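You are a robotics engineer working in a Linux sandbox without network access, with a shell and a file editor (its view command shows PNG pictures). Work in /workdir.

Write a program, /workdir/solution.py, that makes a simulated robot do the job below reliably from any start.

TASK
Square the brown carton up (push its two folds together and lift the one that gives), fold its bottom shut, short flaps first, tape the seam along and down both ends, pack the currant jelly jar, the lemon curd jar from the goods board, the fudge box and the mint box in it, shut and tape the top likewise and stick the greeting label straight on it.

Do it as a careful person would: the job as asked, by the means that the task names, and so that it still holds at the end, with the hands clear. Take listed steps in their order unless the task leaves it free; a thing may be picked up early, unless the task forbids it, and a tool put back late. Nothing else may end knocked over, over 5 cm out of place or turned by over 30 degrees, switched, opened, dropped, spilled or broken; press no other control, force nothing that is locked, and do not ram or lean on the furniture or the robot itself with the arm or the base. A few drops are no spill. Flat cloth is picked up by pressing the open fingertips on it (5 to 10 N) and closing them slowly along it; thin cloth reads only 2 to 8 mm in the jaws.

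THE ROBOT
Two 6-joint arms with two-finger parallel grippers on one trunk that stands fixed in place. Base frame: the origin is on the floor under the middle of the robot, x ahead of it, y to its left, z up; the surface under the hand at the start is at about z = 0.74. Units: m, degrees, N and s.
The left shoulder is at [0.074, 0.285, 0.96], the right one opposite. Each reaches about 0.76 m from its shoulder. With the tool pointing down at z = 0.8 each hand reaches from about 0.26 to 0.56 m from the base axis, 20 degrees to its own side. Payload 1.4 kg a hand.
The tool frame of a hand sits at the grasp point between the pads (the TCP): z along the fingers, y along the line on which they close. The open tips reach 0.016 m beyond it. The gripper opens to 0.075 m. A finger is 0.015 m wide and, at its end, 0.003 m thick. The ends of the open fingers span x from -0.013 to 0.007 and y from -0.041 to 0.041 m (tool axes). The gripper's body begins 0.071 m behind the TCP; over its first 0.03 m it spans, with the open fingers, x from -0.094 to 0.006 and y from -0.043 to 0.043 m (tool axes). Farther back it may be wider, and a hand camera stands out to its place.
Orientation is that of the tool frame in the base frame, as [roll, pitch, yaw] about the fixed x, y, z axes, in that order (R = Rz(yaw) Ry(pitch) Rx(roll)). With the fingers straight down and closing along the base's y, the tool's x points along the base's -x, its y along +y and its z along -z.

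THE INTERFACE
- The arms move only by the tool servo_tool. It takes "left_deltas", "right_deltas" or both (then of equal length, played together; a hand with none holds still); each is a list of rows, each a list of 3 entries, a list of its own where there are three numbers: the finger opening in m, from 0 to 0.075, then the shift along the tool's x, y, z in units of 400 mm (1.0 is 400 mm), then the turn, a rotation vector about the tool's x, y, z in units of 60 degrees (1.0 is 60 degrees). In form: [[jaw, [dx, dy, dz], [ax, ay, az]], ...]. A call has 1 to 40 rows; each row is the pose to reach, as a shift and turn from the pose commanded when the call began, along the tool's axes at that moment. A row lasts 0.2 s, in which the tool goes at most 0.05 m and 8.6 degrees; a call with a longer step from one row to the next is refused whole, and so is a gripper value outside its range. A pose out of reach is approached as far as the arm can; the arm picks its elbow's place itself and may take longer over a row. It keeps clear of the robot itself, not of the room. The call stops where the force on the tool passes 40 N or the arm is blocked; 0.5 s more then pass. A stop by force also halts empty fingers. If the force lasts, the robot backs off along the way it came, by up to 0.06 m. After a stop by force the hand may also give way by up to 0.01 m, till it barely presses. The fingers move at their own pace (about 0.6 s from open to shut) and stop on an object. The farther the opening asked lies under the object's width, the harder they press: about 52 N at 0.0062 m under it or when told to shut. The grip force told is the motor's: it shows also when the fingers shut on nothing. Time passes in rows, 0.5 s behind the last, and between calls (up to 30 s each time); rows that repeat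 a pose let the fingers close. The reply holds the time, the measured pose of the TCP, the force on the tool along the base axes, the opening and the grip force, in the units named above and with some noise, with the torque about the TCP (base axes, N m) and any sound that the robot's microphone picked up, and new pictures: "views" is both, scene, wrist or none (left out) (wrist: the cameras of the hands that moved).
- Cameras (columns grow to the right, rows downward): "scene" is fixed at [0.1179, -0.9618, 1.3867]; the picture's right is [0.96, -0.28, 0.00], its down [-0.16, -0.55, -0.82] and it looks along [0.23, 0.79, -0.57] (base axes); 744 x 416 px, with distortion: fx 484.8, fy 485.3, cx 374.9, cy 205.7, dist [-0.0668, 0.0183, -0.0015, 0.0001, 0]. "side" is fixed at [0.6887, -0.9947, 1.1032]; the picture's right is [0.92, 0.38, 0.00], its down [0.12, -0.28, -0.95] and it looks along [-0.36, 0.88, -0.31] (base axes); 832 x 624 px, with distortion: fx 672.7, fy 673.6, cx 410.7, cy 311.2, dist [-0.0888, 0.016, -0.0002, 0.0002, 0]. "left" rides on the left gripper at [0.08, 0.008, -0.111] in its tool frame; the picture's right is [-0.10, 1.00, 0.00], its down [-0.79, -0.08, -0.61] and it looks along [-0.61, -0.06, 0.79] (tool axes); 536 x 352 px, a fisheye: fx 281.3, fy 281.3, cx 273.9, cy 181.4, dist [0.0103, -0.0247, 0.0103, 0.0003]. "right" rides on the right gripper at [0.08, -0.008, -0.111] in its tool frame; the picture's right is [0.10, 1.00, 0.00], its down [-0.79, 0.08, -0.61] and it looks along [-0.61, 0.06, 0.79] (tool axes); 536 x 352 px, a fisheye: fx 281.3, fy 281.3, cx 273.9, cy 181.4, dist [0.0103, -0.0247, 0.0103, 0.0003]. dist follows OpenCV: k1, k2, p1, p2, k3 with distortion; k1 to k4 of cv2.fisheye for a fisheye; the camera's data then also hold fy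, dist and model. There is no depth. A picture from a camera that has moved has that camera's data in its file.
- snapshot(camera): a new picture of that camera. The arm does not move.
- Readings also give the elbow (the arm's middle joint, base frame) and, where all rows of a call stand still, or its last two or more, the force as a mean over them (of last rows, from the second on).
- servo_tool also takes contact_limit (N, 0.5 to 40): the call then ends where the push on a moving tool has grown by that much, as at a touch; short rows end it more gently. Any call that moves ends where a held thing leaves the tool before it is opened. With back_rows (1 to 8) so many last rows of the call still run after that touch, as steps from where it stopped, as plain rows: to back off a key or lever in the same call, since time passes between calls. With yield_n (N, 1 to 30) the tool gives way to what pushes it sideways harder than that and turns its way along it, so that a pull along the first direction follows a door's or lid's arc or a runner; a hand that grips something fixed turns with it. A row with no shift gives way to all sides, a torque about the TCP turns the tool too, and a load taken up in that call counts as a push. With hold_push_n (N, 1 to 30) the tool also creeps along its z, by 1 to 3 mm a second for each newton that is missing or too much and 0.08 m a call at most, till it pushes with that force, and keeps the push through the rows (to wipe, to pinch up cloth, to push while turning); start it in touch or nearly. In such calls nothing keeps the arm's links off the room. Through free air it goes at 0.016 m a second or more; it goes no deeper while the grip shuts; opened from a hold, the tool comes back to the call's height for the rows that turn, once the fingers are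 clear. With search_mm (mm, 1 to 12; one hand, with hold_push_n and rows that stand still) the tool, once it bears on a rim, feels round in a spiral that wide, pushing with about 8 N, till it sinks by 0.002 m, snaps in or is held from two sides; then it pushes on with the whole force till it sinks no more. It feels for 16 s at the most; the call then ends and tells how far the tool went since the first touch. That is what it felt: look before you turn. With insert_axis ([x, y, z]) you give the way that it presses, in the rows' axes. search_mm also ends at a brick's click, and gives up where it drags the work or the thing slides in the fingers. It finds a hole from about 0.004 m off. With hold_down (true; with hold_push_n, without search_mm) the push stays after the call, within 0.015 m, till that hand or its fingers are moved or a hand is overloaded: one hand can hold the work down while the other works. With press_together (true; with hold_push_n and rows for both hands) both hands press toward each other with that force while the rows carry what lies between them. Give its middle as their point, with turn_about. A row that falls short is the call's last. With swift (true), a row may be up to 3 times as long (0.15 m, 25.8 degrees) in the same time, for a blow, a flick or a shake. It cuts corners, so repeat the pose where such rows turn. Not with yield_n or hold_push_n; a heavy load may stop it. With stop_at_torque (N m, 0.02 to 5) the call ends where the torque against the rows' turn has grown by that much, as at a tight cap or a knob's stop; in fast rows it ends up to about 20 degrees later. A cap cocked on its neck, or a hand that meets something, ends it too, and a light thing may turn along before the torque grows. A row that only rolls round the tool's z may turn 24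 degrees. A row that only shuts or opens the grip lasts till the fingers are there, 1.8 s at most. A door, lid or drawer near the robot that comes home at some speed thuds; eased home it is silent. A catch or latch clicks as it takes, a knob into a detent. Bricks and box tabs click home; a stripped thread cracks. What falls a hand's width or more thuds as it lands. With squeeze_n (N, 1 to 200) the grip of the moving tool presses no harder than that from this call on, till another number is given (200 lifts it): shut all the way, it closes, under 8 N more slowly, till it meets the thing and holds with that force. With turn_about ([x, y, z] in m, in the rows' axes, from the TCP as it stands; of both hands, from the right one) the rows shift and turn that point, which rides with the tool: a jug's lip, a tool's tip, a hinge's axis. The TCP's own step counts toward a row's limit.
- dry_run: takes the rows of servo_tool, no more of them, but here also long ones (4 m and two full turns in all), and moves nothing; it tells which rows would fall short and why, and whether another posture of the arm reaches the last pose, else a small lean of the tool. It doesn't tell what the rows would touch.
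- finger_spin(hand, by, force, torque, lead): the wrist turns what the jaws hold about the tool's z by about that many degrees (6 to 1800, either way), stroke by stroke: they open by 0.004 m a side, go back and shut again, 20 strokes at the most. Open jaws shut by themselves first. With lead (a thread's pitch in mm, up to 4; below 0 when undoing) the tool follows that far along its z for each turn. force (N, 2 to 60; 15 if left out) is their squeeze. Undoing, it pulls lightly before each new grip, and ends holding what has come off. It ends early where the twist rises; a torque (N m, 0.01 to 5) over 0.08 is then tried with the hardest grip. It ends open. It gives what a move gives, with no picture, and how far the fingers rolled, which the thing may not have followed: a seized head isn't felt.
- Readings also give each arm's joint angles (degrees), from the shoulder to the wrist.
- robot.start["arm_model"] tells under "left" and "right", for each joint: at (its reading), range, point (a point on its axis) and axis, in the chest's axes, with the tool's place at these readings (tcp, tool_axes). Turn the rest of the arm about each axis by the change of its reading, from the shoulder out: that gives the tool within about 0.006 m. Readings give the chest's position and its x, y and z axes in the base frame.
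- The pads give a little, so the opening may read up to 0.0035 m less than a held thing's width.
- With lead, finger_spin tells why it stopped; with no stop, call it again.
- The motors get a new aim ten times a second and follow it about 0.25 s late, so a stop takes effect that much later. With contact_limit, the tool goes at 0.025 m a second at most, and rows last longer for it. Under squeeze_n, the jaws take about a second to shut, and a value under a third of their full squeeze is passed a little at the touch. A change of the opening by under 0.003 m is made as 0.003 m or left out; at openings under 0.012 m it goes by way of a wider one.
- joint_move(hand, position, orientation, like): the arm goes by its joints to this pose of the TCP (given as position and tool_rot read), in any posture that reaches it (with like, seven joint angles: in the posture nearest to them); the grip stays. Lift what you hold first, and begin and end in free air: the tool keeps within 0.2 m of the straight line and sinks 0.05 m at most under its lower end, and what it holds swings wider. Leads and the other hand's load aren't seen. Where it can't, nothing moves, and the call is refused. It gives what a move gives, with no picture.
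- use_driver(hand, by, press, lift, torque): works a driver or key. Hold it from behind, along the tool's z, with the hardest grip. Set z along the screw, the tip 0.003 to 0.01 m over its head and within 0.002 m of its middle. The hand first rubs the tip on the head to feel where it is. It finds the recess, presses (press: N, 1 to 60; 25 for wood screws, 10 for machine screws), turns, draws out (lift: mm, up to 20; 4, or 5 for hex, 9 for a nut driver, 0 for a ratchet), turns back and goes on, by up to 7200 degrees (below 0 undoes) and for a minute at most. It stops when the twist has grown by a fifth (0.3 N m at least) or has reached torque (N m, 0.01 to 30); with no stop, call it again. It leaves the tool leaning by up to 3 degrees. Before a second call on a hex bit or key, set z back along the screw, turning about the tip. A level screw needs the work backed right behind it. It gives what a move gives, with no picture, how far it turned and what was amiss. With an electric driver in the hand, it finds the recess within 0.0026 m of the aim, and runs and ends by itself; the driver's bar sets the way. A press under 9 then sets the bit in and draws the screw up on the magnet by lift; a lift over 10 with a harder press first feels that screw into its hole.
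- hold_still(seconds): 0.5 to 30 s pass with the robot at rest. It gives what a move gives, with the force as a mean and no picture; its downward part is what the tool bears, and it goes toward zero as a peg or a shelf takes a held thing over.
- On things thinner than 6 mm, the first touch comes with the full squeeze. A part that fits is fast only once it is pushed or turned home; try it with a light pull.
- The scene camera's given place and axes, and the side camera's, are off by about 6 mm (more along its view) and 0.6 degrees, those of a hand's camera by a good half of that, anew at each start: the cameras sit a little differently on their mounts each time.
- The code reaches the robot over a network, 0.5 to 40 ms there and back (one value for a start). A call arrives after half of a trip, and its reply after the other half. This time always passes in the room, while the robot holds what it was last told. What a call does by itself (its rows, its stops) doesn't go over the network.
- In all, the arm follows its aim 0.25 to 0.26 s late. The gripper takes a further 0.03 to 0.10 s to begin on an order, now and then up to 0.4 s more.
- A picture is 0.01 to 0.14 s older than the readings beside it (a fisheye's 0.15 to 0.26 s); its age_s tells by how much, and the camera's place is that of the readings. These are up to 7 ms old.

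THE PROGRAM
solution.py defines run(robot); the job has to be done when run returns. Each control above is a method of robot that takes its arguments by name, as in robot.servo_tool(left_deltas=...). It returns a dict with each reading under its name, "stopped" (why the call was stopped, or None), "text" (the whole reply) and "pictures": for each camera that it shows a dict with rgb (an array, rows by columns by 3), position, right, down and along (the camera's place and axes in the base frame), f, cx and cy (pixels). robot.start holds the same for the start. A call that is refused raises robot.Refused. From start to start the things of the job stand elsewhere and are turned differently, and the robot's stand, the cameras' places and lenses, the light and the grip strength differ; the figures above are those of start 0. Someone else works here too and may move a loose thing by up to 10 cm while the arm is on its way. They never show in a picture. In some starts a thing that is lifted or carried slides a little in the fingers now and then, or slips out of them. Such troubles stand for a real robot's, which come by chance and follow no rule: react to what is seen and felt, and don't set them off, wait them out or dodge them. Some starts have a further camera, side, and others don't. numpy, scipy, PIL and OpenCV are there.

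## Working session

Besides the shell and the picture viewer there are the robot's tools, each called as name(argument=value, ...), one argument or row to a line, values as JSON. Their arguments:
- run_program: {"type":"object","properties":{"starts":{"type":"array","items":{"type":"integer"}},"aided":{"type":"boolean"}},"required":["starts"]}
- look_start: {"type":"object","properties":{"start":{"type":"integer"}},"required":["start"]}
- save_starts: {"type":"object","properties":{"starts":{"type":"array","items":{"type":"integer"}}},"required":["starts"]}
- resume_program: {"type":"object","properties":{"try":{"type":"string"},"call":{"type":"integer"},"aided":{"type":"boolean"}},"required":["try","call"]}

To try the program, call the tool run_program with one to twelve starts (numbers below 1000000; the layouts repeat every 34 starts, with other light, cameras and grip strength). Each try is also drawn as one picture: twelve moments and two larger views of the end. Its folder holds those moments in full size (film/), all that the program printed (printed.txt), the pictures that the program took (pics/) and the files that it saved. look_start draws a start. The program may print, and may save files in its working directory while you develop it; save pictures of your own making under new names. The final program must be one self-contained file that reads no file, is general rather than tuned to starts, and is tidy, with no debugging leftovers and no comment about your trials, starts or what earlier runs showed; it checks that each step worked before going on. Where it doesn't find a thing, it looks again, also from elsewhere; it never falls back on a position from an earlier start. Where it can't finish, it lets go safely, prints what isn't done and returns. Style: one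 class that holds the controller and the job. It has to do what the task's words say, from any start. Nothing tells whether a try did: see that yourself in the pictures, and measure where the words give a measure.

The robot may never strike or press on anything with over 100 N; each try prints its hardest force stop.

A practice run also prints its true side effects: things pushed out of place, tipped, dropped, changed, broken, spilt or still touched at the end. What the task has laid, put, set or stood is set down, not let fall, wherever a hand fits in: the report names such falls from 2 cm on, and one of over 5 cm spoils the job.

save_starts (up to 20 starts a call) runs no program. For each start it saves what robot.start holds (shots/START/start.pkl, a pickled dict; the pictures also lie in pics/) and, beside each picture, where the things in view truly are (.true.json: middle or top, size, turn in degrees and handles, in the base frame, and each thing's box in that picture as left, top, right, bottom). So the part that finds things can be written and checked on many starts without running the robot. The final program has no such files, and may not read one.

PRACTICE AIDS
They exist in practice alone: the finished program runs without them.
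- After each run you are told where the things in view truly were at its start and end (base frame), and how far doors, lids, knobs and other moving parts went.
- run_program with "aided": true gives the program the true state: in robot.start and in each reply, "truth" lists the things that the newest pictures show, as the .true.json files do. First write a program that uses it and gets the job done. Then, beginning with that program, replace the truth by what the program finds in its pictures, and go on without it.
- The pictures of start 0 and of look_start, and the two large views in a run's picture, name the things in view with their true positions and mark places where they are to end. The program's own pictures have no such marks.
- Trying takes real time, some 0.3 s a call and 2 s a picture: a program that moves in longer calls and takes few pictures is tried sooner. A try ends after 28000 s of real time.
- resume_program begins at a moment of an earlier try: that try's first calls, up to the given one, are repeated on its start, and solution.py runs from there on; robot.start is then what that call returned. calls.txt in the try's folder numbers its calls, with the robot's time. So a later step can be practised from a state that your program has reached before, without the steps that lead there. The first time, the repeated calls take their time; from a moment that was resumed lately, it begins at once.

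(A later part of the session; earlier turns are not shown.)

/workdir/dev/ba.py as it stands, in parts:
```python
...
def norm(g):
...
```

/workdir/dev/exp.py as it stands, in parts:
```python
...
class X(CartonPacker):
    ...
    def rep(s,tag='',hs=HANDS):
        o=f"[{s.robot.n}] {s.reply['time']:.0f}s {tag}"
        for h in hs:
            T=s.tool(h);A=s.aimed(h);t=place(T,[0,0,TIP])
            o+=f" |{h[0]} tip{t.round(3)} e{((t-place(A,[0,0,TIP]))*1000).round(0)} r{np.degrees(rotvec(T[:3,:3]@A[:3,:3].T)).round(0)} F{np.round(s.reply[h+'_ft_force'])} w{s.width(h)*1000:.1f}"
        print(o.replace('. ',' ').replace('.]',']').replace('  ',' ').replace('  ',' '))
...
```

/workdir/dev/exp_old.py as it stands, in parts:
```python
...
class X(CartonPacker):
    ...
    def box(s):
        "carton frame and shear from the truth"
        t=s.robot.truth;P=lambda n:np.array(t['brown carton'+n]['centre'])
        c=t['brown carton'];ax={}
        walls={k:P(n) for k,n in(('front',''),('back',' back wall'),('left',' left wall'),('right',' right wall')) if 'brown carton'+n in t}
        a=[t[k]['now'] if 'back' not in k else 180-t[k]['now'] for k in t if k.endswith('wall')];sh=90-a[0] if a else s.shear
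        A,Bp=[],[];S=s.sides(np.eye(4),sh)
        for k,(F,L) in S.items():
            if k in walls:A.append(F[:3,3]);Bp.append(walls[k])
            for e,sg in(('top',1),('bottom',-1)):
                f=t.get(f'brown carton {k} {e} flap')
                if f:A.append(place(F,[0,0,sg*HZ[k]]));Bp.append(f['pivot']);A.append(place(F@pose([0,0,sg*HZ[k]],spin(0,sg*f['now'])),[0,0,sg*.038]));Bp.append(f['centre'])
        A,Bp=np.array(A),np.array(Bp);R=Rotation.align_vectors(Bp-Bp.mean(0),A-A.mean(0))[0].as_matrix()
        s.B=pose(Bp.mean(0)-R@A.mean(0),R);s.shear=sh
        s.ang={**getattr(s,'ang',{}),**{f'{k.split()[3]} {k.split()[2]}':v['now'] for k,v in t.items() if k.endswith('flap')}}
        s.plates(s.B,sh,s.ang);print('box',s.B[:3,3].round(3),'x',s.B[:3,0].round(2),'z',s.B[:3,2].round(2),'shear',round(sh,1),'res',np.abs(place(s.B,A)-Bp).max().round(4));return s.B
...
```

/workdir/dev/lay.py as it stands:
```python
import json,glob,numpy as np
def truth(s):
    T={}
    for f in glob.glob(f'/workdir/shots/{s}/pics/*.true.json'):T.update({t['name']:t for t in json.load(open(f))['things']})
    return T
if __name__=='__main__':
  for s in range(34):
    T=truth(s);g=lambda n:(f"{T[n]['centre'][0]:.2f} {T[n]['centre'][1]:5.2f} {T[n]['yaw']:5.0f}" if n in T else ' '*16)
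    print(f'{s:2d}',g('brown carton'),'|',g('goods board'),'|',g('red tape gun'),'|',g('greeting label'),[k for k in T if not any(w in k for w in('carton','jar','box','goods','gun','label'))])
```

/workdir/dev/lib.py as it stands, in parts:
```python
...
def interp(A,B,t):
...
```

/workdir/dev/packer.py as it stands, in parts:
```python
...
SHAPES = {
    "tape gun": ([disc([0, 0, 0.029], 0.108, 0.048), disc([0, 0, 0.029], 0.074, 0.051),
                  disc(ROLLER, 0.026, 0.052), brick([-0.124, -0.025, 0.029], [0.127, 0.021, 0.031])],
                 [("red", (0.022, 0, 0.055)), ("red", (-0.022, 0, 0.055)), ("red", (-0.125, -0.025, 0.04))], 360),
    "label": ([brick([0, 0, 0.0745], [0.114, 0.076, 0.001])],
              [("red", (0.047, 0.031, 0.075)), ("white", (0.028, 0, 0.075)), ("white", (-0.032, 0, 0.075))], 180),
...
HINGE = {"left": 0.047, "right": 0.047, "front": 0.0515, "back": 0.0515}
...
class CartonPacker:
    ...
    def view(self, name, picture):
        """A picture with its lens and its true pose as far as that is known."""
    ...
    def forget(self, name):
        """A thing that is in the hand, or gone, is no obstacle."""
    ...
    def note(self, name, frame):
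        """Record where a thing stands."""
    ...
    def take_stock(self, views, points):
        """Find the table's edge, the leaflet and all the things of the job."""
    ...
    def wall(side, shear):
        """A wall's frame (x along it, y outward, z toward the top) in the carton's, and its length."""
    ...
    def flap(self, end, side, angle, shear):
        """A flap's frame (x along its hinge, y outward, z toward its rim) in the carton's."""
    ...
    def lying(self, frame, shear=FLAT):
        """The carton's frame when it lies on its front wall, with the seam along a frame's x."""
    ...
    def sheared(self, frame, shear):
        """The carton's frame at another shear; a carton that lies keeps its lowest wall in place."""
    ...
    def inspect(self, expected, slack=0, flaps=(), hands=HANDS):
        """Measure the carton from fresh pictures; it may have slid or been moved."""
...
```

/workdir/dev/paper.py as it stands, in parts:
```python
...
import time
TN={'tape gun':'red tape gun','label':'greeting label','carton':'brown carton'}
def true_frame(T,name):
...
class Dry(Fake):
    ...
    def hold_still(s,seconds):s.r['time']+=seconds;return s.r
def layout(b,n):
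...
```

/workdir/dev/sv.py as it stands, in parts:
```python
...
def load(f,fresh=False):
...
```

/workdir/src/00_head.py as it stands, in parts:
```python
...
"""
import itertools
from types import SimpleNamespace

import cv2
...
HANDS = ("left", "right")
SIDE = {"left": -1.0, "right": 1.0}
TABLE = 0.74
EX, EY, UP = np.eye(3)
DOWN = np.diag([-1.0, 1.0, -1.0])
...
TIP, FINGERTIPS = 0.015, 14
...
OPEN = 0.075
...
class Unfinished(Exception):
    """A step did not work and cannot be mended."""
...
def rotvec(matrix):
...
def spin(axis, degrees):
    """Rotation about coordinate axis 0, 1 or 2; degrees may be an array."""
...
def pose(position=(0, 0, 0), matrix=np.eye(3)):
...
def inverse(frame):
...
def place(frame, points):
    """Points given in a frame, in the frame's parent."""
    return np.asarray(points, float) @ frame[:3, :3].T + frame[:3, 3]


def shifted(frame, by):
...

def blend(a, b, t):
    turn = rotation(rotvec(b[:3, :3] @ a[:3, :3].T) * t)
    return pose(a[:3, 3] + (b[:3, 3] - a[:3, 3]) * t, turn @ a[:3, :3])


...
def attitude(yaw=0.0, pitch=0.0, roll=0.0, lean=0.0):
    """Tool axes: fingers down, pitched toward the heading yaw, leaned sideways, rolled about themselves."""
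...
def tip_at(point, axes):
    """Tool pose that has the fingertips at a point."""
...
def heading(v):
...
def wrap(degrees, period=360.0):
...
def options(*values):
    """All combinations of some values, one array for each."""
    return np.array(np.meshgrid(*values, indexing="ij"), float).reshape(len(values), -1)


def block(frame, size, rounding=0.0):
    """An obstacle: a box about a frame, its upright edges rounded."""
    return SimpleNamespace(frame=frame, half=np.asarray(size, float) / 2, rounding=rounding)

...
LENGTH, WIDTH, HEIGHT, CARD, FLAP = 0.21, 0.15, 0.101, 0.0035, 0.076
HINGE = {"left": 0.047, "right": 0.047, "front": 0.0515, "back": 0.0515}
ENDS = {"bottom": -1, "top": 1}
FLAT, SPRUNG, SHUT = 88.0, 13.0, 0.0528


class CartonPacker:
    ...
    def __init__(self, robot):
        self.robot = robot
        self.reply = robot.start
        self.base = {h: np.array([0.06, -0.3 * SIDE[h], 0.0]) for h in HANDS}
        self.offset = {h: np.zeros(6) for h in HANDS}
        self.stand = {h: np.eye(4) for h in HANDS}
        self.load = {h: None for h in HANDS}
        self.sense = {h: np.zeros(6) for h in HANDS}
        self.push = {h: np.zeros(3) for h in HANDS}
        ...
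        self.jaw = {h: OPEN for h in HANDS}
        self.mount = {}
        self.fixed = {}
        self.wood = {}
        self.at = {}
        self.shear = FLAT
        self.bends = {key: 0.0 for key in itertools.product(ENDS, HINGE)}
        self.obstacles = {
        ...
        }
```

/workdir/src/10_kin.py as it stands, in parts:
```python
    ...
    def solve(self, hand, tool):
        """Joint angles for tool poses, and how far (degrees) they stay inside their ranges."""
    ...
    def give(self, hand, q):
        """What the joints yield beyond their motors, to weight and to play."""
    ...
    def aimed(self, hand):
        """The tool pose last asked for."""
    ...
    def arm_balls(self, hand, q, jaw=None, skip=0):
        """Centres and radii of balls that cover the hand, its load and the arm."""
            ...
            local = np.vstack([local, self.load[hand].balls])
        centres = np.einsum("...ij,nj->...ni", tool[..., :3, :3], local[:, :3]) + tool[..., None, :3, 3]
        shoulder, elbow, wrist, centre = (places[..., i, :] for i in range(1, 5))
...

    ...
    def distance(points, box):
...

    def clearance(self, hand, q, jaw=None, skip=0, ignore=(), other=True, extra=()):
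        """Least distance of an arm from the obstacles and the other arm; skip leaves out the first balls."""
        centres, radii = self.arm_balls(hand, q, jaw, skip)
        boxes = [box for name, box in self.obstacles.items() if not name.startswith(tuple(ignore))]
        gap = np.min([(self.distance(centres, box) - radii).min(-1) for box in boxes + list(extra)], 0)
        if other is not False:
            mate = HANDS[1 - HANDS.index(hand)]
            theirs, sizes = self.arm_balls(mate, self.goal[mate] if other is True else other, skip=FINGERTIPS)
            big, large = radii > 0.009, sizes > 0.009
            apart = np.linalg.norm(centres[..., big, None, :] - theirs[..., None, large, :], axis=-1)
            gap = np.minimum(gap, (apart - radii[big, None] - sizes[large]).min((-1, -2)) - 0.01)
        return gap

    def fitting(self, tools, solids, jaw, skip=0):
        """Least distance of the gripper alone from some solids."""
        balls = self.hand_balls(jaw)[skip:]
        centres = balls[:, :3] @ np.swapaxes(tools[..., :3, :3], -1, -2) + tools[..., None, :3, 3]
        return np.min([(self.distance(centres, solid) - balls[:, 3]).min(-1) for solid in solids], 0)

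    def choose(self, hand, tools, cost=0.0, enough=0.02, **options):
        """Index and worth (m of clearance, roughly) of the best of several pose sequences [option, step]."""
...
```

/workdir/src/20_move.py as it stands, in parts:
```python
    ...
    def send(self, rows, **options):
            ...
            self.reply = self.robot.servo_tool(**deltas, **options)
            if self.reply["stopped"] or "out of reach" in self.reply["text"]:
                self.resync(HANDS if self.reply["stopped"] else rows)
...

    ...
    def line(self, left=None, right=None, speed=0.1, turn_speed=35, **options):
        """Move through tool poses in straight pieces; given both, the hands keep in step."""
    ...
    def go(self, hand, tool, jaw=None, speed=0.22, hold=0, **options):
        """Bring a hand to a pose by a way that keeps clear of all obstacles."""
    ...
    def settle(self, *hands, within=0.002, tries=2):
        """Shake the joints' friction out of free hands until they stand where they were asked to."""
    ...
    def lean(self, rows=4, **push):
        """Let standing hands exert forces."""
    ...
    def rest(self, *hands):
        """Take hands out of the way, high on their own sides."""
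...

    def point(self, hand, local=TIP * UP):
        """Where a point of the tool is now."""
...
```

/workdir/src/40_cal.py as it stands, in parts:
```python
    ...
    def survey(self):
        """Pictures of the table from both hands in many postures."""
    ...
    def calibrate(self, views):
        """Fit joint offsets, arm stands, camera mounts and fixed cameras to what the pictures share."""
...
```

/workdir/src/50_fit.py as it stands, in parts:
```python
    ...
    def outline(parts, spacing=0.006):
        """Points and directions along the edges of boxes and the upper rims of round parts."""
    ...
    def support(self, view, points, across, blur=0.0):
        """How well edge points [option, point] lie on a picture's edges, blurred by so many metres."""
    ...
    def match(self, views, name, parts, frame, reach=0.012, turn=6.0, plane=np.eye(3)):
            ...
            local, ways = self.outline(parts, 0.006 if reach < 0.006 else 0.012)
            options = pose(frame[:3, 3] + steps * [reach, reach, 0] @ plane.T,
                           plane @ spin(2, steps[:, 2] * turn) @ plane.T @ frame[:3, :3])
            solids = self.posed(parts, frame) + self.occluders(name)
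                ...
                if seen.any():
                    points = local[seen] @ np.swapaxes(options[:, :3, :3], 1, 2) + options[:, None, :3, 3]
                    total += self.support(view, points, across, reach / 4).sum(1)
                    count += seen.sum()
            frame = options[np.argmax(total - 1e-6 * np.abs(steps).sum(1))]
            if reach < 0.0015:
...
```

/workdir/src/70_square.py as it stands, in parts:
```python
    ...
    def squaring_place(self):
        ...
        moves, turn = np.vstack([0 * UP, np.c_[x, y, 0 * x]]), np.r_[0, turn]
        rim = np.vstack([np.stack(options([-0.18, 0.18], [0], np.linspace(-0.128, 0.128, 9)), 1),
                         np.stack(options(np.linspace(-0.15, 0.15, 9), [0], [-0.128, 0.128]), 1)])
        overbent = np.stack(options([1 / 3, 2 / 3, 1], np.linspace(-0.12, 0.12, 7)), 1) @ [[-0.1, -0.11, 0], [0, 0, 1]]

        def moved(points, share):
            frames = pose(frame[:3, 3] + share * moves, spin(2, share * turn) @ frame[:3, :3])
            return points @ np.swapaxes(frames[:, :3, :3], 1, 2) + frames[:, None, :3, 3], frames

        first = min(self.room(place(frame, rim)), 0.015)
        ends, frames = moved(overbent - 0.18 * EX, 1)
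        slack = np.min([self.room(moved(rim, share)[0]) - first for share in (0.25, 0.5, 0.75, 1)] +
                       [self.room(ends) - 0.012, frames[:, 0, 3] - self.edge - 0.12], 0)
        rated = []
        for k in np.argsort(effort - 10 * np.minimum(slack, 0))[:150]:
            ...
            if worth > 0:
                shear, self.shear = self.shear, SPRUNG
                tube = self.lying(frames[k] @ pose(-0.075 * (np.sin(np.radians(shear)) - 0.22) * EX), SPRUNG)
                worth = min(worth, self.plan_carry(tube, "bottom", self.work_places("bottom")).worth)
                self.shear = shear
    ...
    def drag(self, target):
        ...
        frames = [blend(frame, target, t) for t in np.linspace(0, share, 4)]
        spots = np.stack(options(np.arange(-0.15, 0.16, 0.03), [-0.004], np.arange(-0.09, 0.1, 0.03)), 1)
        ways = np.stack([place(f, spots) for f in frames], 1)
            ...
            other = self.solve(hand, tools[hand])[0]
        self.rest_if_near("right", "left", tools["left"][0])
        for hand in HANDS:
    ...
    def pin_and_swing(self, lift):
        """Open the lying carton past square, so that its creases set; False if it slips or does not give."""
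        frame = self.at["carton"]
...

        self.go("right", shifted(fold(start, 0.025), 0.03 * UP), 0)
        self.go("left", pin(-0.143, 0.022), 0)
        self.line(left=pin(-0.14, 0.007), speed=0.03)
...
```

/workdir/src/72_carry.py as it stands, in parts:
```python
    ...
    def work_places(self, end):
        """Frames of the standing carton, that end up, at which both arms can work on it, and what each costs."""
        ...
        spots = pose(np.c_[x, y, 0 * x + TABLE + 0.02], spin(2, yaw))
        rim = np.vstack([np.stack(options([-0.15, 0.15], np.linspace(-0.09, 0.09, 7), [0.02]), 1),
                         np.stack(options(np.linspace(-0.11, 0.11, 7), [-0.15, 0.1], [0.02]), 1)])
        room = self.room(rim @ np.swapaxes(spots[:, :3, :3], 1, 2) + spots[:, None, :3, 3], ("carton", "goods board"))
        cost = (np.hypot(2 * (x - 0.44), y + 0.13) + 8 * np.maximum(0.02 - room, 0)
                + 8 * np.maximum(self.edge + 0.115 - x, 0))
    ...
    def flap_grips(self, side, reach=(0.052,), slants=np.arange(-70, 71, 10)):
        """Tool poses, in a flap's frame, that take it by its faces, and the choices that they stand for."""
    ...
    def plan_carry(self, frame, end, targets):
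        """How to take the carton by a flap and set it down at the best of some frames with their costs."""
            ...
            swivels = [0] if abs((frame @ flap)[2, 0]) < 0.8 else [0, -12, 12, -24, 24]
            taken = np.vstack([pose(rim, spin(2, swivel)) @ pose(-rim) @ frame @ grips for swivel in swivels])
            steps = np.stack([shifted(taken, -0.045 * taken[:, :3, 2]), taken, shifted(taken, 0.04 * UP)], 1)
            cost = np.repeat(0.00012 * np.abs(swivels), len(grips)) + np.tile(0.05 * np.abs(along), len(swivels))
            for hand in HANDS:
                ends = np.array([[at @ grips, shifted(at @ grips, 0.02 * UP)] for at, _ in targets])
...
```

```bash
cd /workdir; python3 - <<'E'
s=open('src/10_kin.py').read()
old=s[s.index("    def clearance("):s.index("    def fitting(")]
new='''    def clearance(self, hand, q, jaw=None, skip=0, ignore=(), other=True, extra=()):
        """Least distance of an arm from the obstacles and the other arm; skip leaves out the first balls."""
        centres, radii = self.arm_balls(hand, q, jaw, skip)
        boxes = [box for name, box in self.obstacles.items() if not name.startswith(tuple(ignore))] + list(extra)
        gap = np.min([(self.distance(centres, box) - radii).min(-1) for box in boxes], 0)
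        return gap if other is False else np.minimum(gap, self.apart(hand, centres, radii, other))

    def apart(self, hand, centres, radii, other=True):
        """Least distance of an arm's balls from the other arm, as it stands or at given joint angles."""
        theirs, sizes = self.arm_balls(MATE[hand], self.goal[MATE[hand]] if other is True else other, skip=FINGERTIPS)
        big, large = radii > 0.009, sizes > 0.009
        gaps = np.linalg.norm(centres[..., big, None, :] - theirs[..., None, large, :], axis=-1)
        return (gaps - radii[big, None] - sizes[large]).min((-1, -2)) - 0.01

'''
s=s.replace(old,new)
open('src/10_kin.py','w').write(s)
s=open('src/00_head.py').read()
s=s.replace('SIDE = {"left": -1.0, "right": 1.0}\n','SIDE = {"left": -1.0, "right": 1.0}\nMATE = {"left": "right", "right": "left"}\n')
s=s.replace("        self.mount = {}\n","        self.sounds = []\n        self.mount = {}\n")
s=s.replace("import itertools\n","import itertools\nimport re\n")
s=s.replace('''def blend(a, b, t):''','''def backed(tool, by):
    """Tool poses drawn back along their fingers."""
    return shifted(tool, -by * tool[..., :3, 2])


def blend(a, b, t):''')
s=s.replace('''    """Points given in a frame, in the frame's parent."""
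    return np.asarray(points, float) @ frame[:3, :3].T + frame[:3, 3]''','''    """Points given in a frame, or in each of several frames, in the parent frame."""
    points = np.asarray(points, float)
    shift = frame[..., :3, 3] if points.ndim == 1 else frame[..., None, :3, 3]
    return points @ np.swapaxes(frame[..., :3, :3], -1, -2) + shift''')
s=s.replace('''    return np.array(np.meshgrid(*values, indexing="ij"), float).reshape(len(values), -1)
''','''    return np.array(np.meshgrid(*values, indexing="ij"), float).reshape(len(values), -1)


def lattice(*values):
    return options(*values).T
''')
open('src/00_head.py','w').write(s)
s=open('src/10_kin.py').read()
s=s.replace('''centres = balls[:, :3] @ np.swapaxes(tools[..., :3, :3], -1, -2) + tools[..., None, :3, 3]''','centres = place(tools, balls[:, :3])')
s=s.replace('''centres = np.einsum("...ij,nj->...ni", tool[..., :3, :3], local[:, :3]) + tool[..., None, :3, 3]''','centres = place(tool, local[:, :3])')
open('src/10_kin.py','w').write(s)
s=open('src/50_fit.py').read()
s=s.replace('''                    points = local[seen] @ np.swapaxes(options[:, :3, :3], 1, 2) + options[:, None, :3, 3]
                    total += self.support(view, points, across, reach / 4).sum(1)''','''                    total += self.support(view, place(frames, local[seen]), across, reach / 4).sum(1)''').replace('''            options = pose(frame[:3, 3] + steps * [reach, reach, 0] @ plane.T,
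                           plane''','''            frames = pose(frame[:3, 3] + steps * [reach, reach, 0] @ plane.T,
                          plane''').replace("frame = options[np.argmax","frame = frames[np.argmax")
open('src/50_fit.py','w').write(s)
s=open('src/20_move.py').read()
s=s.replace('''            if self.reply["stopped"] or''','''            for line in re.findall("heard: (.*)", self.reply["text"]):
                self.sounds += re.findall("[a-z]+", line)
            if self.reply["stopped"] or''')
s=s.replace('''    def point(self''','''    def make_way(self, hand, tools):
        """Send the other arm to rest if it stands near poses that this one is to take."""
        if self.apart(hand, *self.arm_balls(hand, self.solve(hand, tools)[0])).min() < 0.06:
            self.rest(MATE[hand])

    def point(self''')
open('src/20_move.py','w').write(s)

s=open('src/70_square.py').read()
s=s.replace('self.rest_if_near("right", "left", tools["left"][0])','self.make_way("left", tools["left"])')
s=s.replace('''        rim = np.vstack([np.stack(options([-0.18, 0.18], [0], np.linspace(-0.128, 0.128, 9)), 1),
                         np.stack(options(np.linspace(-0.15, 0.15, 9), [0], [-0.128, 0.128]), 1)])
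        overbent = np.stack(options([1 / 3, 2 / 3, 1], np.linspace(-0.12, 0.12, 7)), 1) @ [[-0.1, -0.11, 0], [0, 0, 1]]

        def moved(points, share):
            frames = pose(frame[:3, 3] + share * moves, spin(2, share * turn) @ frame[:3, :3])
            return points @ np.swapaxes(frames[:, :3, :3], 1, 2) + frames[:, None, :3, 3], frames

        first = min(self.room(place(frame, rim)), 0.015)
        ends, frames = moved(overbent - 0.18 * EX, 1)
        slack = np.min([self.room(moved(rim, share)[0]) - first for share in (0.25, 0.5, 0.75, 1)] +
                       [self.room(ends) - 0.012, frames[:, 0, 3] - self.edge - 0.12], 0)
''','''        rim = lattice(np.linspace(-0.18, 0.18, 11), [0], np.linspace(-0.128, 0.128, 9))
        overbent = lattice([1 / 3, 2 / 3, 1], np.linspace(-0.12, 0.12, 7)) @ [[-0.1, -0.11, 0], [0, 0, 1]] - 0.18 * EX
        way = [pose(frame[:3, 3] + t * moves, spin(2, t * turn) @ frame[:3, :3]) for t in (0.25, 0.5, 0.75, 1)]
        frames, first = way[-1], min(self.room(place(frame, rim)), 0.015)
        slack = np.min([self.room(place(part, rim)) - first for part in way]
                       + [self.room(place(frames, overbent)) - 0.012, frames[:, 0, 3] - self.edge - 0.12], 0)
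''')
s=s.replace('''                shear, self.shear = self.shear, SPRUNG
                tube = self.lying(frames[k] @ pose(-0.075 * (np.sin(np.radians(shear)) - 0.22) * EX), SPRUNG)
''','''                tube, shear, self.shear = self.sheared(frames[k], SPRUNG), self.shear, SPRUNG
''')
s=s.replace("np.stack(options(np.arange(-0.15, 0.16, 0.03), [-0.004], np.arange(-0.09, 0.1, 0.03)), 1)","lattice(np.arange(-0.15, 0.16, 0.03), [-0.004], np.arange(-0.09, 0.1, 0.03))")
s=s.replace('''"""Open the lying carton past square, so that its creases set; False if it slips or does not give."""''','''"""Open the lying carton past square, so that its creases set; give up where it slips or does not give."""''')
s=s.replace('''        self.go("right", shifted(fold(start, 0.025), 0.03 * UP), 0)
''','''        self.make_way("right", fold(start))
        self.go("right", shifted(fold(start, 0.025), 0.03 * UP), 0)
''')
open('src/70_square.py','w').write(s)

s=open('src/72_carry.py').read()
s=s.replace('''        rim = np.vstack([np.stack(options([-0.15, 0.15], np.linspace(-0.09, 0.09, 7), [0.02]), 1),
                         np.stack(options(np.linspace(-0.11, 0.11, 7), [-0.15, 0.1], [0.02]), 1)])
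        room = self.room(rim @ np.swapaxes(spots[:, :3, :3], 1, 2) + spots[:, None, :3, 3], ("carton", "goods board"))
''','''        needed = np.vstack([lattice([-0.15, 0.15], np.linspace(-0.09, 0.09, 7), [0.02]),
                            lattice(np.linspace(-0.11, 0.11, 7), [-0.15, 0.1], [-0.015])])
        room = self.room(place(spots, needed), ("carton", "tape gun"))
''')
s=s.replace('''            taken = np.vstack([pose(rim, spin(2, swivel)) @ pose(-rim) @ frame @ grips for swivel in swivels])
            steps = np.stack([shifted(taken, -0.045 * taken[:, :3, 2]), taken, shifted(taken, 0.04 * UP)], 1)
            cost = np.repeat(0.00012 * np.abs(swivels), len(grips)) + np.tile(0.05 * np.abs(along), len(swivels))
''','''            swung = pose(rim, spin(2, swivels)) @ pose(-rim) @ frame
            taken = (swung[:, None] @ grips).reshape(-1, 4, 4)
            steps = np.stack([backed(taken, 0.045), taken, shifted(taken, 0.04 * UP)], 1)
            cramped = np.maximum(0.01 - self.room(place(swung, self.outline(plates, 0.03)[0])), 0)
            cost = ((0.00012 + cramped)[:, None] * np.abs(swivels)[:, None] + 0.05 * np.abs(along)).ravel()
''')
s+='''
    def take_flap(self, hand, tool, jaw=0.035):
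        """Grip a flap by its faces; where the fingers shut on something else, let go and say False."""
        self.make_way(hand, tool)
        self.go(hand, backed(tool, 0.04), jaw)
        self.settle(hand)
        if self.line(**{hand: tool}, speed=0.05):
            self.settle(hand, within=0.004, tries=1)
            if jaw > 0.04:
                self.grip(hand, 0, squeeze_n=20)
            if 0.0013 < self.grip(hand, 0, squeeze_n=200) < 0.005:
                return True
        self.leave(hand, jaw)
        return False

    def leave(self, hand, jaw, back=0.045):
        """Open the fingers and draw them back."""
        self.load[hand], self.bearing[hand] = None, TIP * UP
        self.grip(hand, jaw, push={hand: 0 * UP})
        self.line(**{hand: backed(self.aimed(hand), back)}, speed=0.08)

    def carry(self, end, targets):
        """Take the empty carton by a flap and stand it at one of some frames."""
        frame = self.at["carton"]
        plan = self.plan_carry(frame, end, targets)
        hand, goal = plan.hand, plan.target @ plan.grip
        self.rest(MATE[hand])
        if not self.take_flap(hand, plan.tool, 0.06 if plan.swivel else 0.04):
            return self.inspect(frame, slack=12)
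        corners = lattice([-0.095, 0, 0.095], [-0.066, 0, 0.066], np.linspace(-0.115 if end == "bottom" else -0.04, 0.115, 4))
        self.take("carton", hand, inverse(plan.grip), 0.1, np.c_[corners, 0 * corners[:, 0] + 0.012])
        self.line(**{hand: shifted(plan.tool, 0.04 * UP)}, speed=0.05)
        self.go(hand, shifted(goal, 0.02 * UP), speed=0.15)
        self.settle(hand, within=0.004, tries=1)
        self.line(**{hand: goal}, speed=0.03)
        self.leave(hand, 0.035)
        self.inspect(plan.target, slack=12)

    def take(self, name, hand, in_hand, mass, balls, centre=(0, 0, 0)):
        """Record that a hand bears a thing: its frame in the tool's, its mass and balls that cover it."""
        self.forget(name)
        self.load[hand] = SimpleNamespace(name=name, frame=in_hand, mass=mass, centre=place(in_hand, centre),
                                          balls=np.c_[place(in_hand, balls[:, :3]), balls[:, 3]])

    def bring(self, end, within=0.02):
        """Stand the empty carton, that end up, where both arms can work on it, its x axis to the left."""
        for attempt in range(6):
            targets = self.work_places(end)
            frame, best = self.at["carton"], targets[0][0]
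            if (frame[2, 2] * ENDS[end] > 0.9 and np.linalg.norm(frame[:2, 3] - best[:2, 3]) < within * (1 + attempt / 4)
                    and abs(wrap(heading(frame[:3, 0]) - heading(best[:3, 0]), 180)) < 400 * within * (1 + attempt / 4)):
                break
            self.carry(end, targets)
        else:
            raise Unfinished("the carton cannot be stood where it is to be worked on")
        if frame[:3, 0] @ best[:3, 0] < 0:
            self.bends = {(e, OPPOSITE[side]): bend for (e, side), bend in self.bends.items()}
            self.note("carton", frame @ pose(matrix=spin(2, 180)))
'''
open('src/72_carry.py','w').write(s)
s=open('src/00_head.py').read()
s=s.replace('ENDS = {"bottom"','OPPOSITE = {"left": "right", "right": "left", "front": "back", "back": "front"}\nENDS = {"bottom"')
open('src/00_head.py','w').write(s)
E
cat > src/74_fold.py <<'E'

    # ------------------------------------------------------------------ folding the flaps

    def other_plates(self, end, side):
        """The carton's parts but for one flap, and the goods in it, as they stand."""
        return [box for name, box in self.obstacles.items()
                if name.startswith(("carton",) + self.packed) and name != f"carton {end} {side}"]

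    @staticmethod
    def rolling(choice, angle):
        """Tool poses, in the upright flap's frame: they bend it gripped, then press it on with the outer fingertip."""
        along, first_slant, roll, last_slant, last_bend = choice
        t, opened = np.clip((angle - GRIPPED) / 30, 0, 1), angle > GRIPPED
        axes = (spin(0, min(angle, GRIPPED) * (1 - t) + last_bend * t) @ spin(1, first_slant * (1 - t) + last_slant * t)
                @ DOWN @ spin(2, roll))
        spot = np.multiply.outer(along, EX) + spin(0, angle) @ [0, 0.002 * opened, np.interp(angle, [55, 125], [0.056, 0.052])]
        return pose(spot, axes) @ pose(np.multiply.outer(opened * (roll / 90 - 1), 0.015 * EY) - TIP * UP)

    def plan_crease(self, end, side, last):
        """Which hand is to crease a short flap, and how."""
        upright = self.at["carton"] @ self.flap(end, side, 0, self.shear)
        choice = options(np.linspace(-0.06, 0.06, 9), np.arange(-60, 61, 10), [0, 180], np.arange(-40, 41, 10), [-20, -5, 10, 25])
        choice = choice[:, np.abs(choice[1] - choice[3]) <= 30]
        first = self.bends[end, side]
        tools = [upright @ self.rolling(choice, max(a, first)) for a in (0, 28, GRIPPED, GRIPPED + 1, 70, 85, last)]
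        tools = np.stack([backed(tools[0], 0.035)] + tools, 1)
        plans = []
        for hand in HANDS:
            margin = self.solve(hand, tools)[1].min(1)
            able = np.flatnonzero(margin >= min(margin.max() - 3, 3))
            fit = self.fitting(tools[able], self.other_plates(end, side), 0.03, 4).min(1)
            cost = 0.00002 * np.abs(choice[1] - choice[3])[able] + 0.02 * np.abs(choice[0, able])
            best, worth = self.choose(hand, tools[able], cost, np.minimum(fit, 0.012), jaw=0.03, ignore=("carton",) + self.packed,
                                      other=False)
            plans.append(SimpleNamespace(hand=hand, choice=choice[:, able[best]], upright=upright, worth=worth))
        return max(plans, key=lambda plan: plan.worth)

    def crease(self, end, side, last):
        """Bend a short flap in past flat and hold it there, so that it stays low when it springs back."""
        plan, first = self.plan_crease(end, side, last), self.bends[end, side]
        hand = plan.hand

        def way(*angles):
            return {hand: [plan.upright @ self.rolling(plan.choice, angle) for angle in angles]}

        tool = way(first)[hand][0]
        self.make_way(hand, np.array(way(first, 55, last)[hand]))
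        if first > GRIPPED:
            self.go(hand, shifted(tool, 0.03 * UP), 0.03)
        elif self.take_flap(hand, tool, 0.03):
            self.bearing[hand] = place(inverse(tool), plan.upright[:3, 3])
            self.lean(**{hand: -7 * UP})
            self.line(**way(*np.linspace(first, GRIPPED, 5)[1:]), speed=0.05, turn_speed=25)
        else:
            return
        first = max(first, GRIPPED)
        self.jaw[hand], self.bearing[hand] = 0.03, np.array([0, 0.015 * (1 - plan.choice[2] / 90), TIP])
        self.line(**way(first + 2), speed=0.03, hold=2, push={hand: -6 * UP - plan.upright[:3, 1]})
        self.line(**way(*np.linspace(first, last, 8)[1:]), speed=0.04, turn_speed=25, hold=1, push={hand: -6 * UP})
        self.robot.hold_still(seconds=SETTING_TIME)
        back = way(last - 15, 85)[hand]
        self.line(**{hand: back + [shifted(back[1], 0.03 * UP), backed(shifted(back[1], 0.05 * UP), 0.02)]}, speed=0.06,
                  push={hand: [0 * UP] * 3})
        self.bearing[hand] = TIP * UP
        self.bends[end, side], self.shear = 0.6 * last, np.clip(self.shear, -4, 4)

    def seam(self, end):
        """A frame on the middle of the shut upper end: x along the seam to the left, z up."""
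        frame = self.at["carton"]
        return pose(frame[:3, 3] + SHUT * UP, spin(2, heading(frame[:3, 0])))

    def plan_long(self, end, side, other):
        """How the left hand is to grip a long flap so that it can bend it nearly flat."""
        frame, first = self.at["carton"], self.bends[end, side]
        grips, (along, reach, _, _) = self.flap_grips(side, [0.045, 0.055], np.arange(-100, 101, 10))
        tools = np.stack([frame @ self.flap(end, side, max(a, first), self.shear) @ grips for a in (0, 25, 50, 78)], 1)
        others = self.other_plates(end, side)
        fit = np.minimum(self.fitting(tools[:, 0], others + [self.obstacles[f"carton {end} {side}"]], 0.035),
                         2 * self.fitting(tools[:, 1:3], others, 0.004).min(1) + 0.004)
        fit = np.minimum(fit, self.fitting(tools[:, 3], [block(frame, [0.217, 0.157, 0.1])], 0.004) + 0.01)
        tools = np.concatenate([backed(tools[:, :1], 0.04), tools], 1)
        best, worth = self.choose("left", tools, 0.05 * (0.055 - reach), np.minimum(fit, 0.012), jaw=0.004,
                                  ignore=("carton",) + self.packed, other=other)
        return SimpleNamespace(grip=grips[best], worth=worth)

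    def plan_holding(self, end):
        """Where the right hand's open fingertips hold both short flaps down, clear of the far long flap."""
        seam = self.seam(end)
        rims = [FLAP * np.sin(np.radians(min(self.bends[end, side], 90))) for side in ("left", "right")]
        across, pitch, turn = options([0.01, 0.02, 0.03], np.arange(5, 31, 5), [-12, 0, 12])
        spots = np.c_[0 * across + (rims[0] - rims[1]) / 2, across, 0 * across - 0.011]
        tools = seam @ tip_at(spots, attitude(turn - 90, pitch))
        tools = np.stack([shifted(tools, 0.05 * UP), tools], 1)
        walls = [box for name, box in self.obstacles.items() if name.endswith(("front", "back"))]
        cost = 0.1 * np.abs(across - 0.02) + 0.0001 * (np.abs(pitch - 20) + 2 * np.abs(turn))
        best, worth = self.choose("right", tools, cost, np.minimum(self.fitting(tools, walls, OPEN).min(1), 0.008), jaw=OPEN,
                                  ignore=("carton",) + self.packed, other=False)
        return SimpleNamespace(tool=tools[best, 1], worth=worth)

    def fold_long(self, end, side, holding):
        """Bend a long flap over the short ones and hold it there; the right hand may keep those down at first."""
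        frame, first = self.at["carton"], self.bends[end, side]
        if holding:
            hold = self.plan_holding(end).tool
            self.make_way("right", hold)
            self.go("right", shifted(hold, 0.05 * UP), OPEN)
            self.settle("right")
            self.line(right=shifted(hold, -(hold[:3, 3] - self.seam(end)[:3, 3]) @ frame[:3, 0] * frame[:3, 0]), speed=0.04,
                      push={"right": -2.5 * UP})
        else:
            self.rest("right")
        grip = self.plan_long(end, side, True).grip

        def way(*angles):
            return [frame @ self.flap(end, side, angle, self.shear) @ grip for angle in angles]

        taken = self.take_flap("left", way(first)[0], 0.03, keep=holding)
        if taken:
            self.bearing["left"] = inverse(grip)[:3, 3]
            self.lean(left=-4 * UP)
            self.line(left=way(*np.linspace(first, max(first, 45), 6)[1:]), speed=0.05, turn_speed=25)
        if holding:
            self.line(right=shifted(backed(self.aimed("right"), 0.1), 0.01 * UP), push={"right": 0 * UP})
        if taken:
            self.line(left=way(55, 65, 78), speed=0.05, turn_speed=25)
            self.robot.hold_still(seconds=SETTING_TIME)
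            self.line(left=way(65, 50), speed=0.05, push={"left": 0 * UP})
            self.leave("left", 0.02, 0.05)
            self.bends.update({(end, side): 44.0, (end, "left"): 84.0, (end, "right"): 84.0})

    def fold(self, end):
        """Fold one end's flaps in, the short ones first, each till it stays far enough down."""
        far, near = ("front", "back") if end == "bottom" else ("back", "front")
        over_jars = 105 if end == "top" else 122
        for side, last in (("left", over_jars), ("right", 122), (far, 78), (near, 78)):
            for attempt in range(5):
                if self.bends[end, side] > 0.6 * last - (13 if last == 78 else 9):
                    break
                if attempt == 4:
                    raise Unfinished(f"a {end} flap does not stay down")
                self.keep_in_place(end)
                if last == 78:
                    self.fold_long(end, side, side == far)
                else:
                    self.crease(end, side, last)
                self.inspect(self.at["carton"], 8 if last > 78 else 0, [(end, side)])

    def keep_in_place(self, end):
        if not self.packed:
            self.bring(end, 0.04)
E
python3 - <<'E'
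s=open('/workdir/src/72_carry.py').read()
s=s.replace("def take_flap(self, hand, tool, jaw=0.035):","def take_flap(self, hand, tool, jaw, keep=False):").replace('''        self.make_way(hand, tool)
        self.go(hand, backed''','''        if not keep:
            self.make_way(hand, tool)
        self.go(hand, backed''')
open('/workdir/src/72_carry.py','w').write(s)
s=open('/workdir/src/00_head.py').read()
s=s.replace("FLAT, SPRUNG, SHUT = 88.0, 13.0, 0.0528","FLAT, SPRUNG, SHUT = 88.0, 13.0, 0.0528\nGRIPPED, SETTING_TIME = 55, 15")
s=s.replace("        self.shear = FLAT\n","        self.packed = ()\n        self.shear = FLAT\n")
open('/workdir/src/00_head.py','w').write(s)
E
cat > src/90_run.py <<'E'

    # ------------------------------------------------------------------ the job

    def look_around(self):
        views = self.survey()
        points = self.calibrate(views)
        self.take_stock([view for view in views if view.name in HANDS], points)

    def steps(self):
        return [("looking over the table", self.look_around),
                ("squaring the carton", self.square),
                ("standing it bottom up", lambda: self.bring("bottom")),
                ("folding its bottom", lambda: self.fold("bottom"))]
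E
cat src/40_cal.py | head -40; cat runs/068_start40/solution.py; cat dev/build.py
```

```text
    # ------------------------------------------------------------------ calibration

    def survey(self):
        """Pictures of the table from both hands in many postures."""
        views = [self.view(name, picture) for name, picture in self.reply["pictures"].items()]
        unseen = [block(pose([0.6, 0, TABLE]), [0.9, 2, 0.21]), block(pose([0.8, 0, 0.9]), [0.4, 2, 0.3])]
        for hand in HANDS[::-1]:
            self.go(hand, self.forward(hand, np.radians(SURVEY[hand][0])), 0, extra=unseen)
        for postures in zip(*SURVEY.values()):
            if not self.sweep({h: [self.goal[h], np.radians(q)] for h, q in zip(HANDS, postures)}, hold=3):
                raise Unfinished("an arm was stopped while looking round")
            views += [self.snap(hand) for hand in HANDS]
        return views

    def features(self, view):
        """Corner features of a picture as taken and as flattened onto the table: (rays, descriptors) each."""
        grey = cv2.cvtColor(view.rgb, cv2.COLOR_RGB2GRAY)
        sift, step = cv2.SIFT_create(1500, contrastThreshold=0.02), 0.0015
        points = self.grid(pose(TABLE * UP), (0.15, 1.0), (-0.8, 0.5), step)
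        flat, seen = self.resample(view, points, grey)
        seen &= unit(points - view.frame[:3, 3])[..., 2] < -0.45
        flat = np.log(flat.astype(np.float32) + 15)
        flat = cv2.GaussianBlur(flat, (0, 0), 0.8) - cv2.GaussianBlur(flat, (0, 0), 8)
        flat = np.clip(128 + 45 * flat / (np.sqrt(cv2.GaussianBlur(flat * flat, (0, 0), 12)) + 0.01), 0, 255)
        found = []
        for image, mask in ((grey, view.mask), (flat.astype(np.uint8), seen.astype(np.uint8))):
            keys, descriptors = sift.detectAndCompute(image, cv2.erode(mask, np.ones((7, 7))))
            if len(keys) < 3:
                found.append(None)
                continue
            uv = np.array([key.pt for key in keys]) - 0.25
            rays = self.rays(view, uv) if image is grey else unit(
                points[0, 0] + np.c_[uv[:, 1], uv[:, 0], 0 * uv[:, 0]] * step - view.frame[:3, 3])
            found.append((rays @ view.frame[:3, :3], descriptors))
        return found

    def matches(self, views):
        """The view and the ray (camera axes) of every feature, and the pairs of features that look alike."""
        owners, rays, kinds, count = [], [], ([], []), 0
        for k, view in enumerate(views):
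import sys;sys.path.insert(0,'/workdir/dev')
from exp import *
def run(robot):
    b=X(robot);T=dict(b.robot.truth);snap=b.snap
    def snap2(n):
        v=snap(n);T.update(b.robot.truth);return v
    b.snap=snap2;V=b.survey();del b.snap
    V+=[b.snap('scene')];b.V=V;b.T=T;b.ck('survey')
import glob,sys
s=''.join(open(f).read() for f in sorted(glob.glob('/workdir/src/*.py')))
open('/workdir/dev/packer.py','w').write(s)
if len(sys.argv)>1: open('/workdir/solution.py','w').write(s)
```

```bash
cd /workdir; cat > dev/trial.py <<'E'
"runs the job's steps with checkpoints and compares what is seen with the truth"
import sys;sys.path.insert(0,'/workdir/dev')
from exp import *
from paper import true_frame,TN
import time,traceback
def fmt(v,k=1):return '['+' '.join(f'{x:.0f}' for x in np.ravel(v)*k)+']'
class Trial(X):
    verbose=();seen={}
    def say(s,*a):print(f"[{s.robot.n}] {s.reply['time']:.0f}s",*a)
    def snap(s,n):
        v=super().snap(n);s.seen={**s.seen,**s.robot.truth};return v
    def true_carton(s):
        t=s.seen;a=[t[k]['now'] if 'back' not in k else 180-t[k]['now'] for k in t if k.endswith('wall')];sh=90-a[0] if a else s.shear
        A,B,bends=[],[],{}
        for k in HINGE:
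            n='brown carton'+('' if k=='front' else f' {k} wall')
            if n in t:A.append(s.wall(k,sh)[0][:3,3]);B.append(t[n]['centre'])
            for e in ENDS:
                f=t.get(f'brown carton {k} {e} flap')
                if f:F=s.flap(e,k,f['now'],sh);A+=[F[:3,3],place(F,[0,0,.038])];B+=[f['pivot'],f['centre']];bends[e,k]=f['now']
        if len(A)<4:return None
        A,B=np.array(A),np.array(B);R=Rotation.align_vectors(B-B.mean(0),A-A.mean(0))[0].as_matrix();F=pose(B.mean(0)-R@A.mean(0),R)
        if F[:3,0]@s.at['carton'][:3,0]<0:F=F@pose(matrix=spin(2,180));bends={(e,OPPOSITE[k]):v for (e,k),v in bends.items()}
        return F,sh,bends
    def compare(s,tag,F=None):
        T=s.true_carton();F=s.at['carton'] if F is None else F
        if T is None:return s.say(tag,'no truth')
        s.say(tag,fmt(F[:3,3],1e3),round(heading(F[:3,0])),'err',fmt((F-T[0])[:3,3],1e3),fmt(np.degrees(rotvec(F[:3,:3]@T[0][:3,:3].T))),f'shear {s.shear:.0f}/{T[1]:.0f} fit {s.last_fit:.2f}',
              ' '.join(f'{e[0]}{k[0]}{s.bends[e,k]:.0f}/{v:.0f}' for (e,k),v in T[2].items() if (abs(v)>4 or s.bends[e,k]) and not (e=='bottom' and s.at['carton'][2,2]>-.5 and v>85)))
    def inspect(s,expected,*a,**k):
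        s.seen={};k0=getattr(s,'looks',0);V=[];snap=s.snap
        s.snap=lambda n:V.append(snap(n)) or V[-1]
        before=dict(shear=s.shear,bends=dict(s.bends),obstacles=dict(s.obstacles))
        try:return super().inspect(expected,*a,**k)
        finally:
            del s.snap;s.compare(f'inspect({len(V)})')
            for v in V:v.fields={}
            pickle.dump(dict(V=V,expected=expected,a=a,k=k,before=before,truth=s.true_carton(),got=s.at['carton']),open(f'look{s.robot.n}.pkl','wb'))
    def locate(s,name,hand):
        s.seen={};F=super().locate(name,hand);s.check(name);return F
    def check(s,name):
        if TN.get(name,name) in s.seen:
            T=true_frame(s.seen,name);F=s.at[name];s.say('found',name,fmt(F[:2,3],1e3),'err',fmt((F-T)[:2,3],1e3),round(wrap(heading(F[:3,0])-heading(T[:3,0]),SHAPES[name][2] or 1)))
    def look_around(s):
        s.seen=dict(s.robot.truth);super().look_around();s.compare('flat')
        pickle.dump(dict(edge=s.edge,leaflet=s.obstacles.get('leaflet'),at=s.at,T=s.seen),open('room.pkl','wb'))
    def play(s,paths,**k):
        r=super().play(paths,**k);f=sys._getframe(1)
        while f.f_code.co_name in('line','lean','grip','play'):f=f.f_back
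        if f.f_code.co_name in s.verbose:
            s.say(f'{f.f_code.co_name}:{f.f_lineno}',*[f"{h[0]}{fmt(s.point(h),1e3)} e{fmt(s.miss(h),1e3)} r{np.degrees(np.linalg.norm(rotvec(s.tool(h)[:3,:3]@s.aimed(h)[:3,:3].T))):.0f} w{s.width(h)*1e3:.1f}" for h in paths])
        return r
    def ck(s,name):
        d={k:v for k,v in s.__dict__.items() if k not in('robot','verbose')};d['n']=s.robot.n;d['truth']=s.robot.truth
        pickle.dump(d,open(name+'.pkl','wb'));s.say('CK',name)
def trial(robot,ck=None,stop=99,verbose=(),cls=Trial):
    b=cls(robot,ck);b.verbose=verbose
    for k,(name,step) in list(enumerate(b.steps()))[int(ck.split('/s')[-1])+1 if ck else 0:stop+1]:
        try:step()
        except Exception as e:
            b.say('FAILED',name,repr(e),[f'{f.name}:{f.lineno}' for f in traceback.extract_tb(e.__traceback__)[1:]]);b.ck('failed');break
        b.ck(f's{k}')
    return b
E
cat > tmp/o.py <<'E'
import sys;sys.path.insert(0,'/workdir/dev')
from paper import *
import traceback
class Paper(X):
    def __getattribute__(s,k):
        v=object.__getattribute__(s,k)
        if k.startswith('plan_') :
            def f(*a,**kw):
                p=v(*a,**kw)
                if sys._getframe(1).f_code.co_name not in('squaring_place',) and not s.quiet:s.out.append(f"{k[5:9]}{getattr(p,'hand',' ')[0].strip().upper()}{p.worth*1e3:.0f}")
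                return p
            return f
        return v
    quiet=False
    def look_around(s):pass
    def inspect(s,expected,*a,**k):s.note('carton',expected);s.rest(*HANDS);return expected
    def size_up(s,views,frame,*a,**k):return frame
    def locate(s,name,hand):return s.at[name]
    def snap(s,n):return None
    def width(s,h):return s.fake
    def miss(s,h):return 0*UP
    fake=.003
    def drag(s,t):s.out.append('drag');super().drag(t)
def go(n):
    b=Paper(Dry(n));layout(b,n);b.out=[];t=time.time()
    try:
        for name,step in b.steps():step()
    except Exception as e:b.out.append(f"FAILED {e!r} {[f'{f.name}:{f.lineno}' for f in traceback.extract_tb(e.__traceback__)[1:]]}")
    print(n,*b.out,f"{b.reply['time']:.0f}s/{time.time()-t:.0f}s",flush=True)
for n in map(int,sys.argv[1:]):go(n)
E
cp tmp/o.py dev/onpaper.py; export OMP_NUM_THREADS=1; python3 dev/onpaper.py 3; (python3 dev/onpaper.py 0 1 2 6 10 & python3 dev/onpaper.py 18 23 27 32; wait)
```

```text
3 squa8 carrR10 creaR6 creaR7 hold8 long12 long12 224s/23s
0 drag squa6 carrR10 creaR8 creaR7 hold8 long12 long12 243s/26s
18 drag drag squa6 carrR10 creaR6 creaR7 hold8 long12 long12 267s/54s
1 drag squa8 carrR10 creaR6 creaR7 hold8 long12 long12 244s/46s
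2 squa8 carrR10 creaR6 creaR7 hold8 long12 long12 222s/18s
23 drag squa8 carrR5 creaR6 creaR7 hold8 long12 long12 246s/41s
27 squa8 carrR10 creaR6 creaR7 hold8 long12 long12 221s/19s
6 drag squa4 carrR10 creaR6 creaR7 hold8 long12 long12 243s/26s
32 squa8 carrR10 creaR6 creaR7 hold8 long12 long12 223s/11s
10 squa8 carrL10 creaR6 creaR7 hold8 long12 long12 220s/28s
```

```bash
cd /workdir
cat > solution.py <<'E'
import sys;sys.path.insert(0,'/workdir/dev')
from trial import *
def run(robot):
    trial(robot,verbose=('pin_and_swing',))
E
```

```text
(no output)
```

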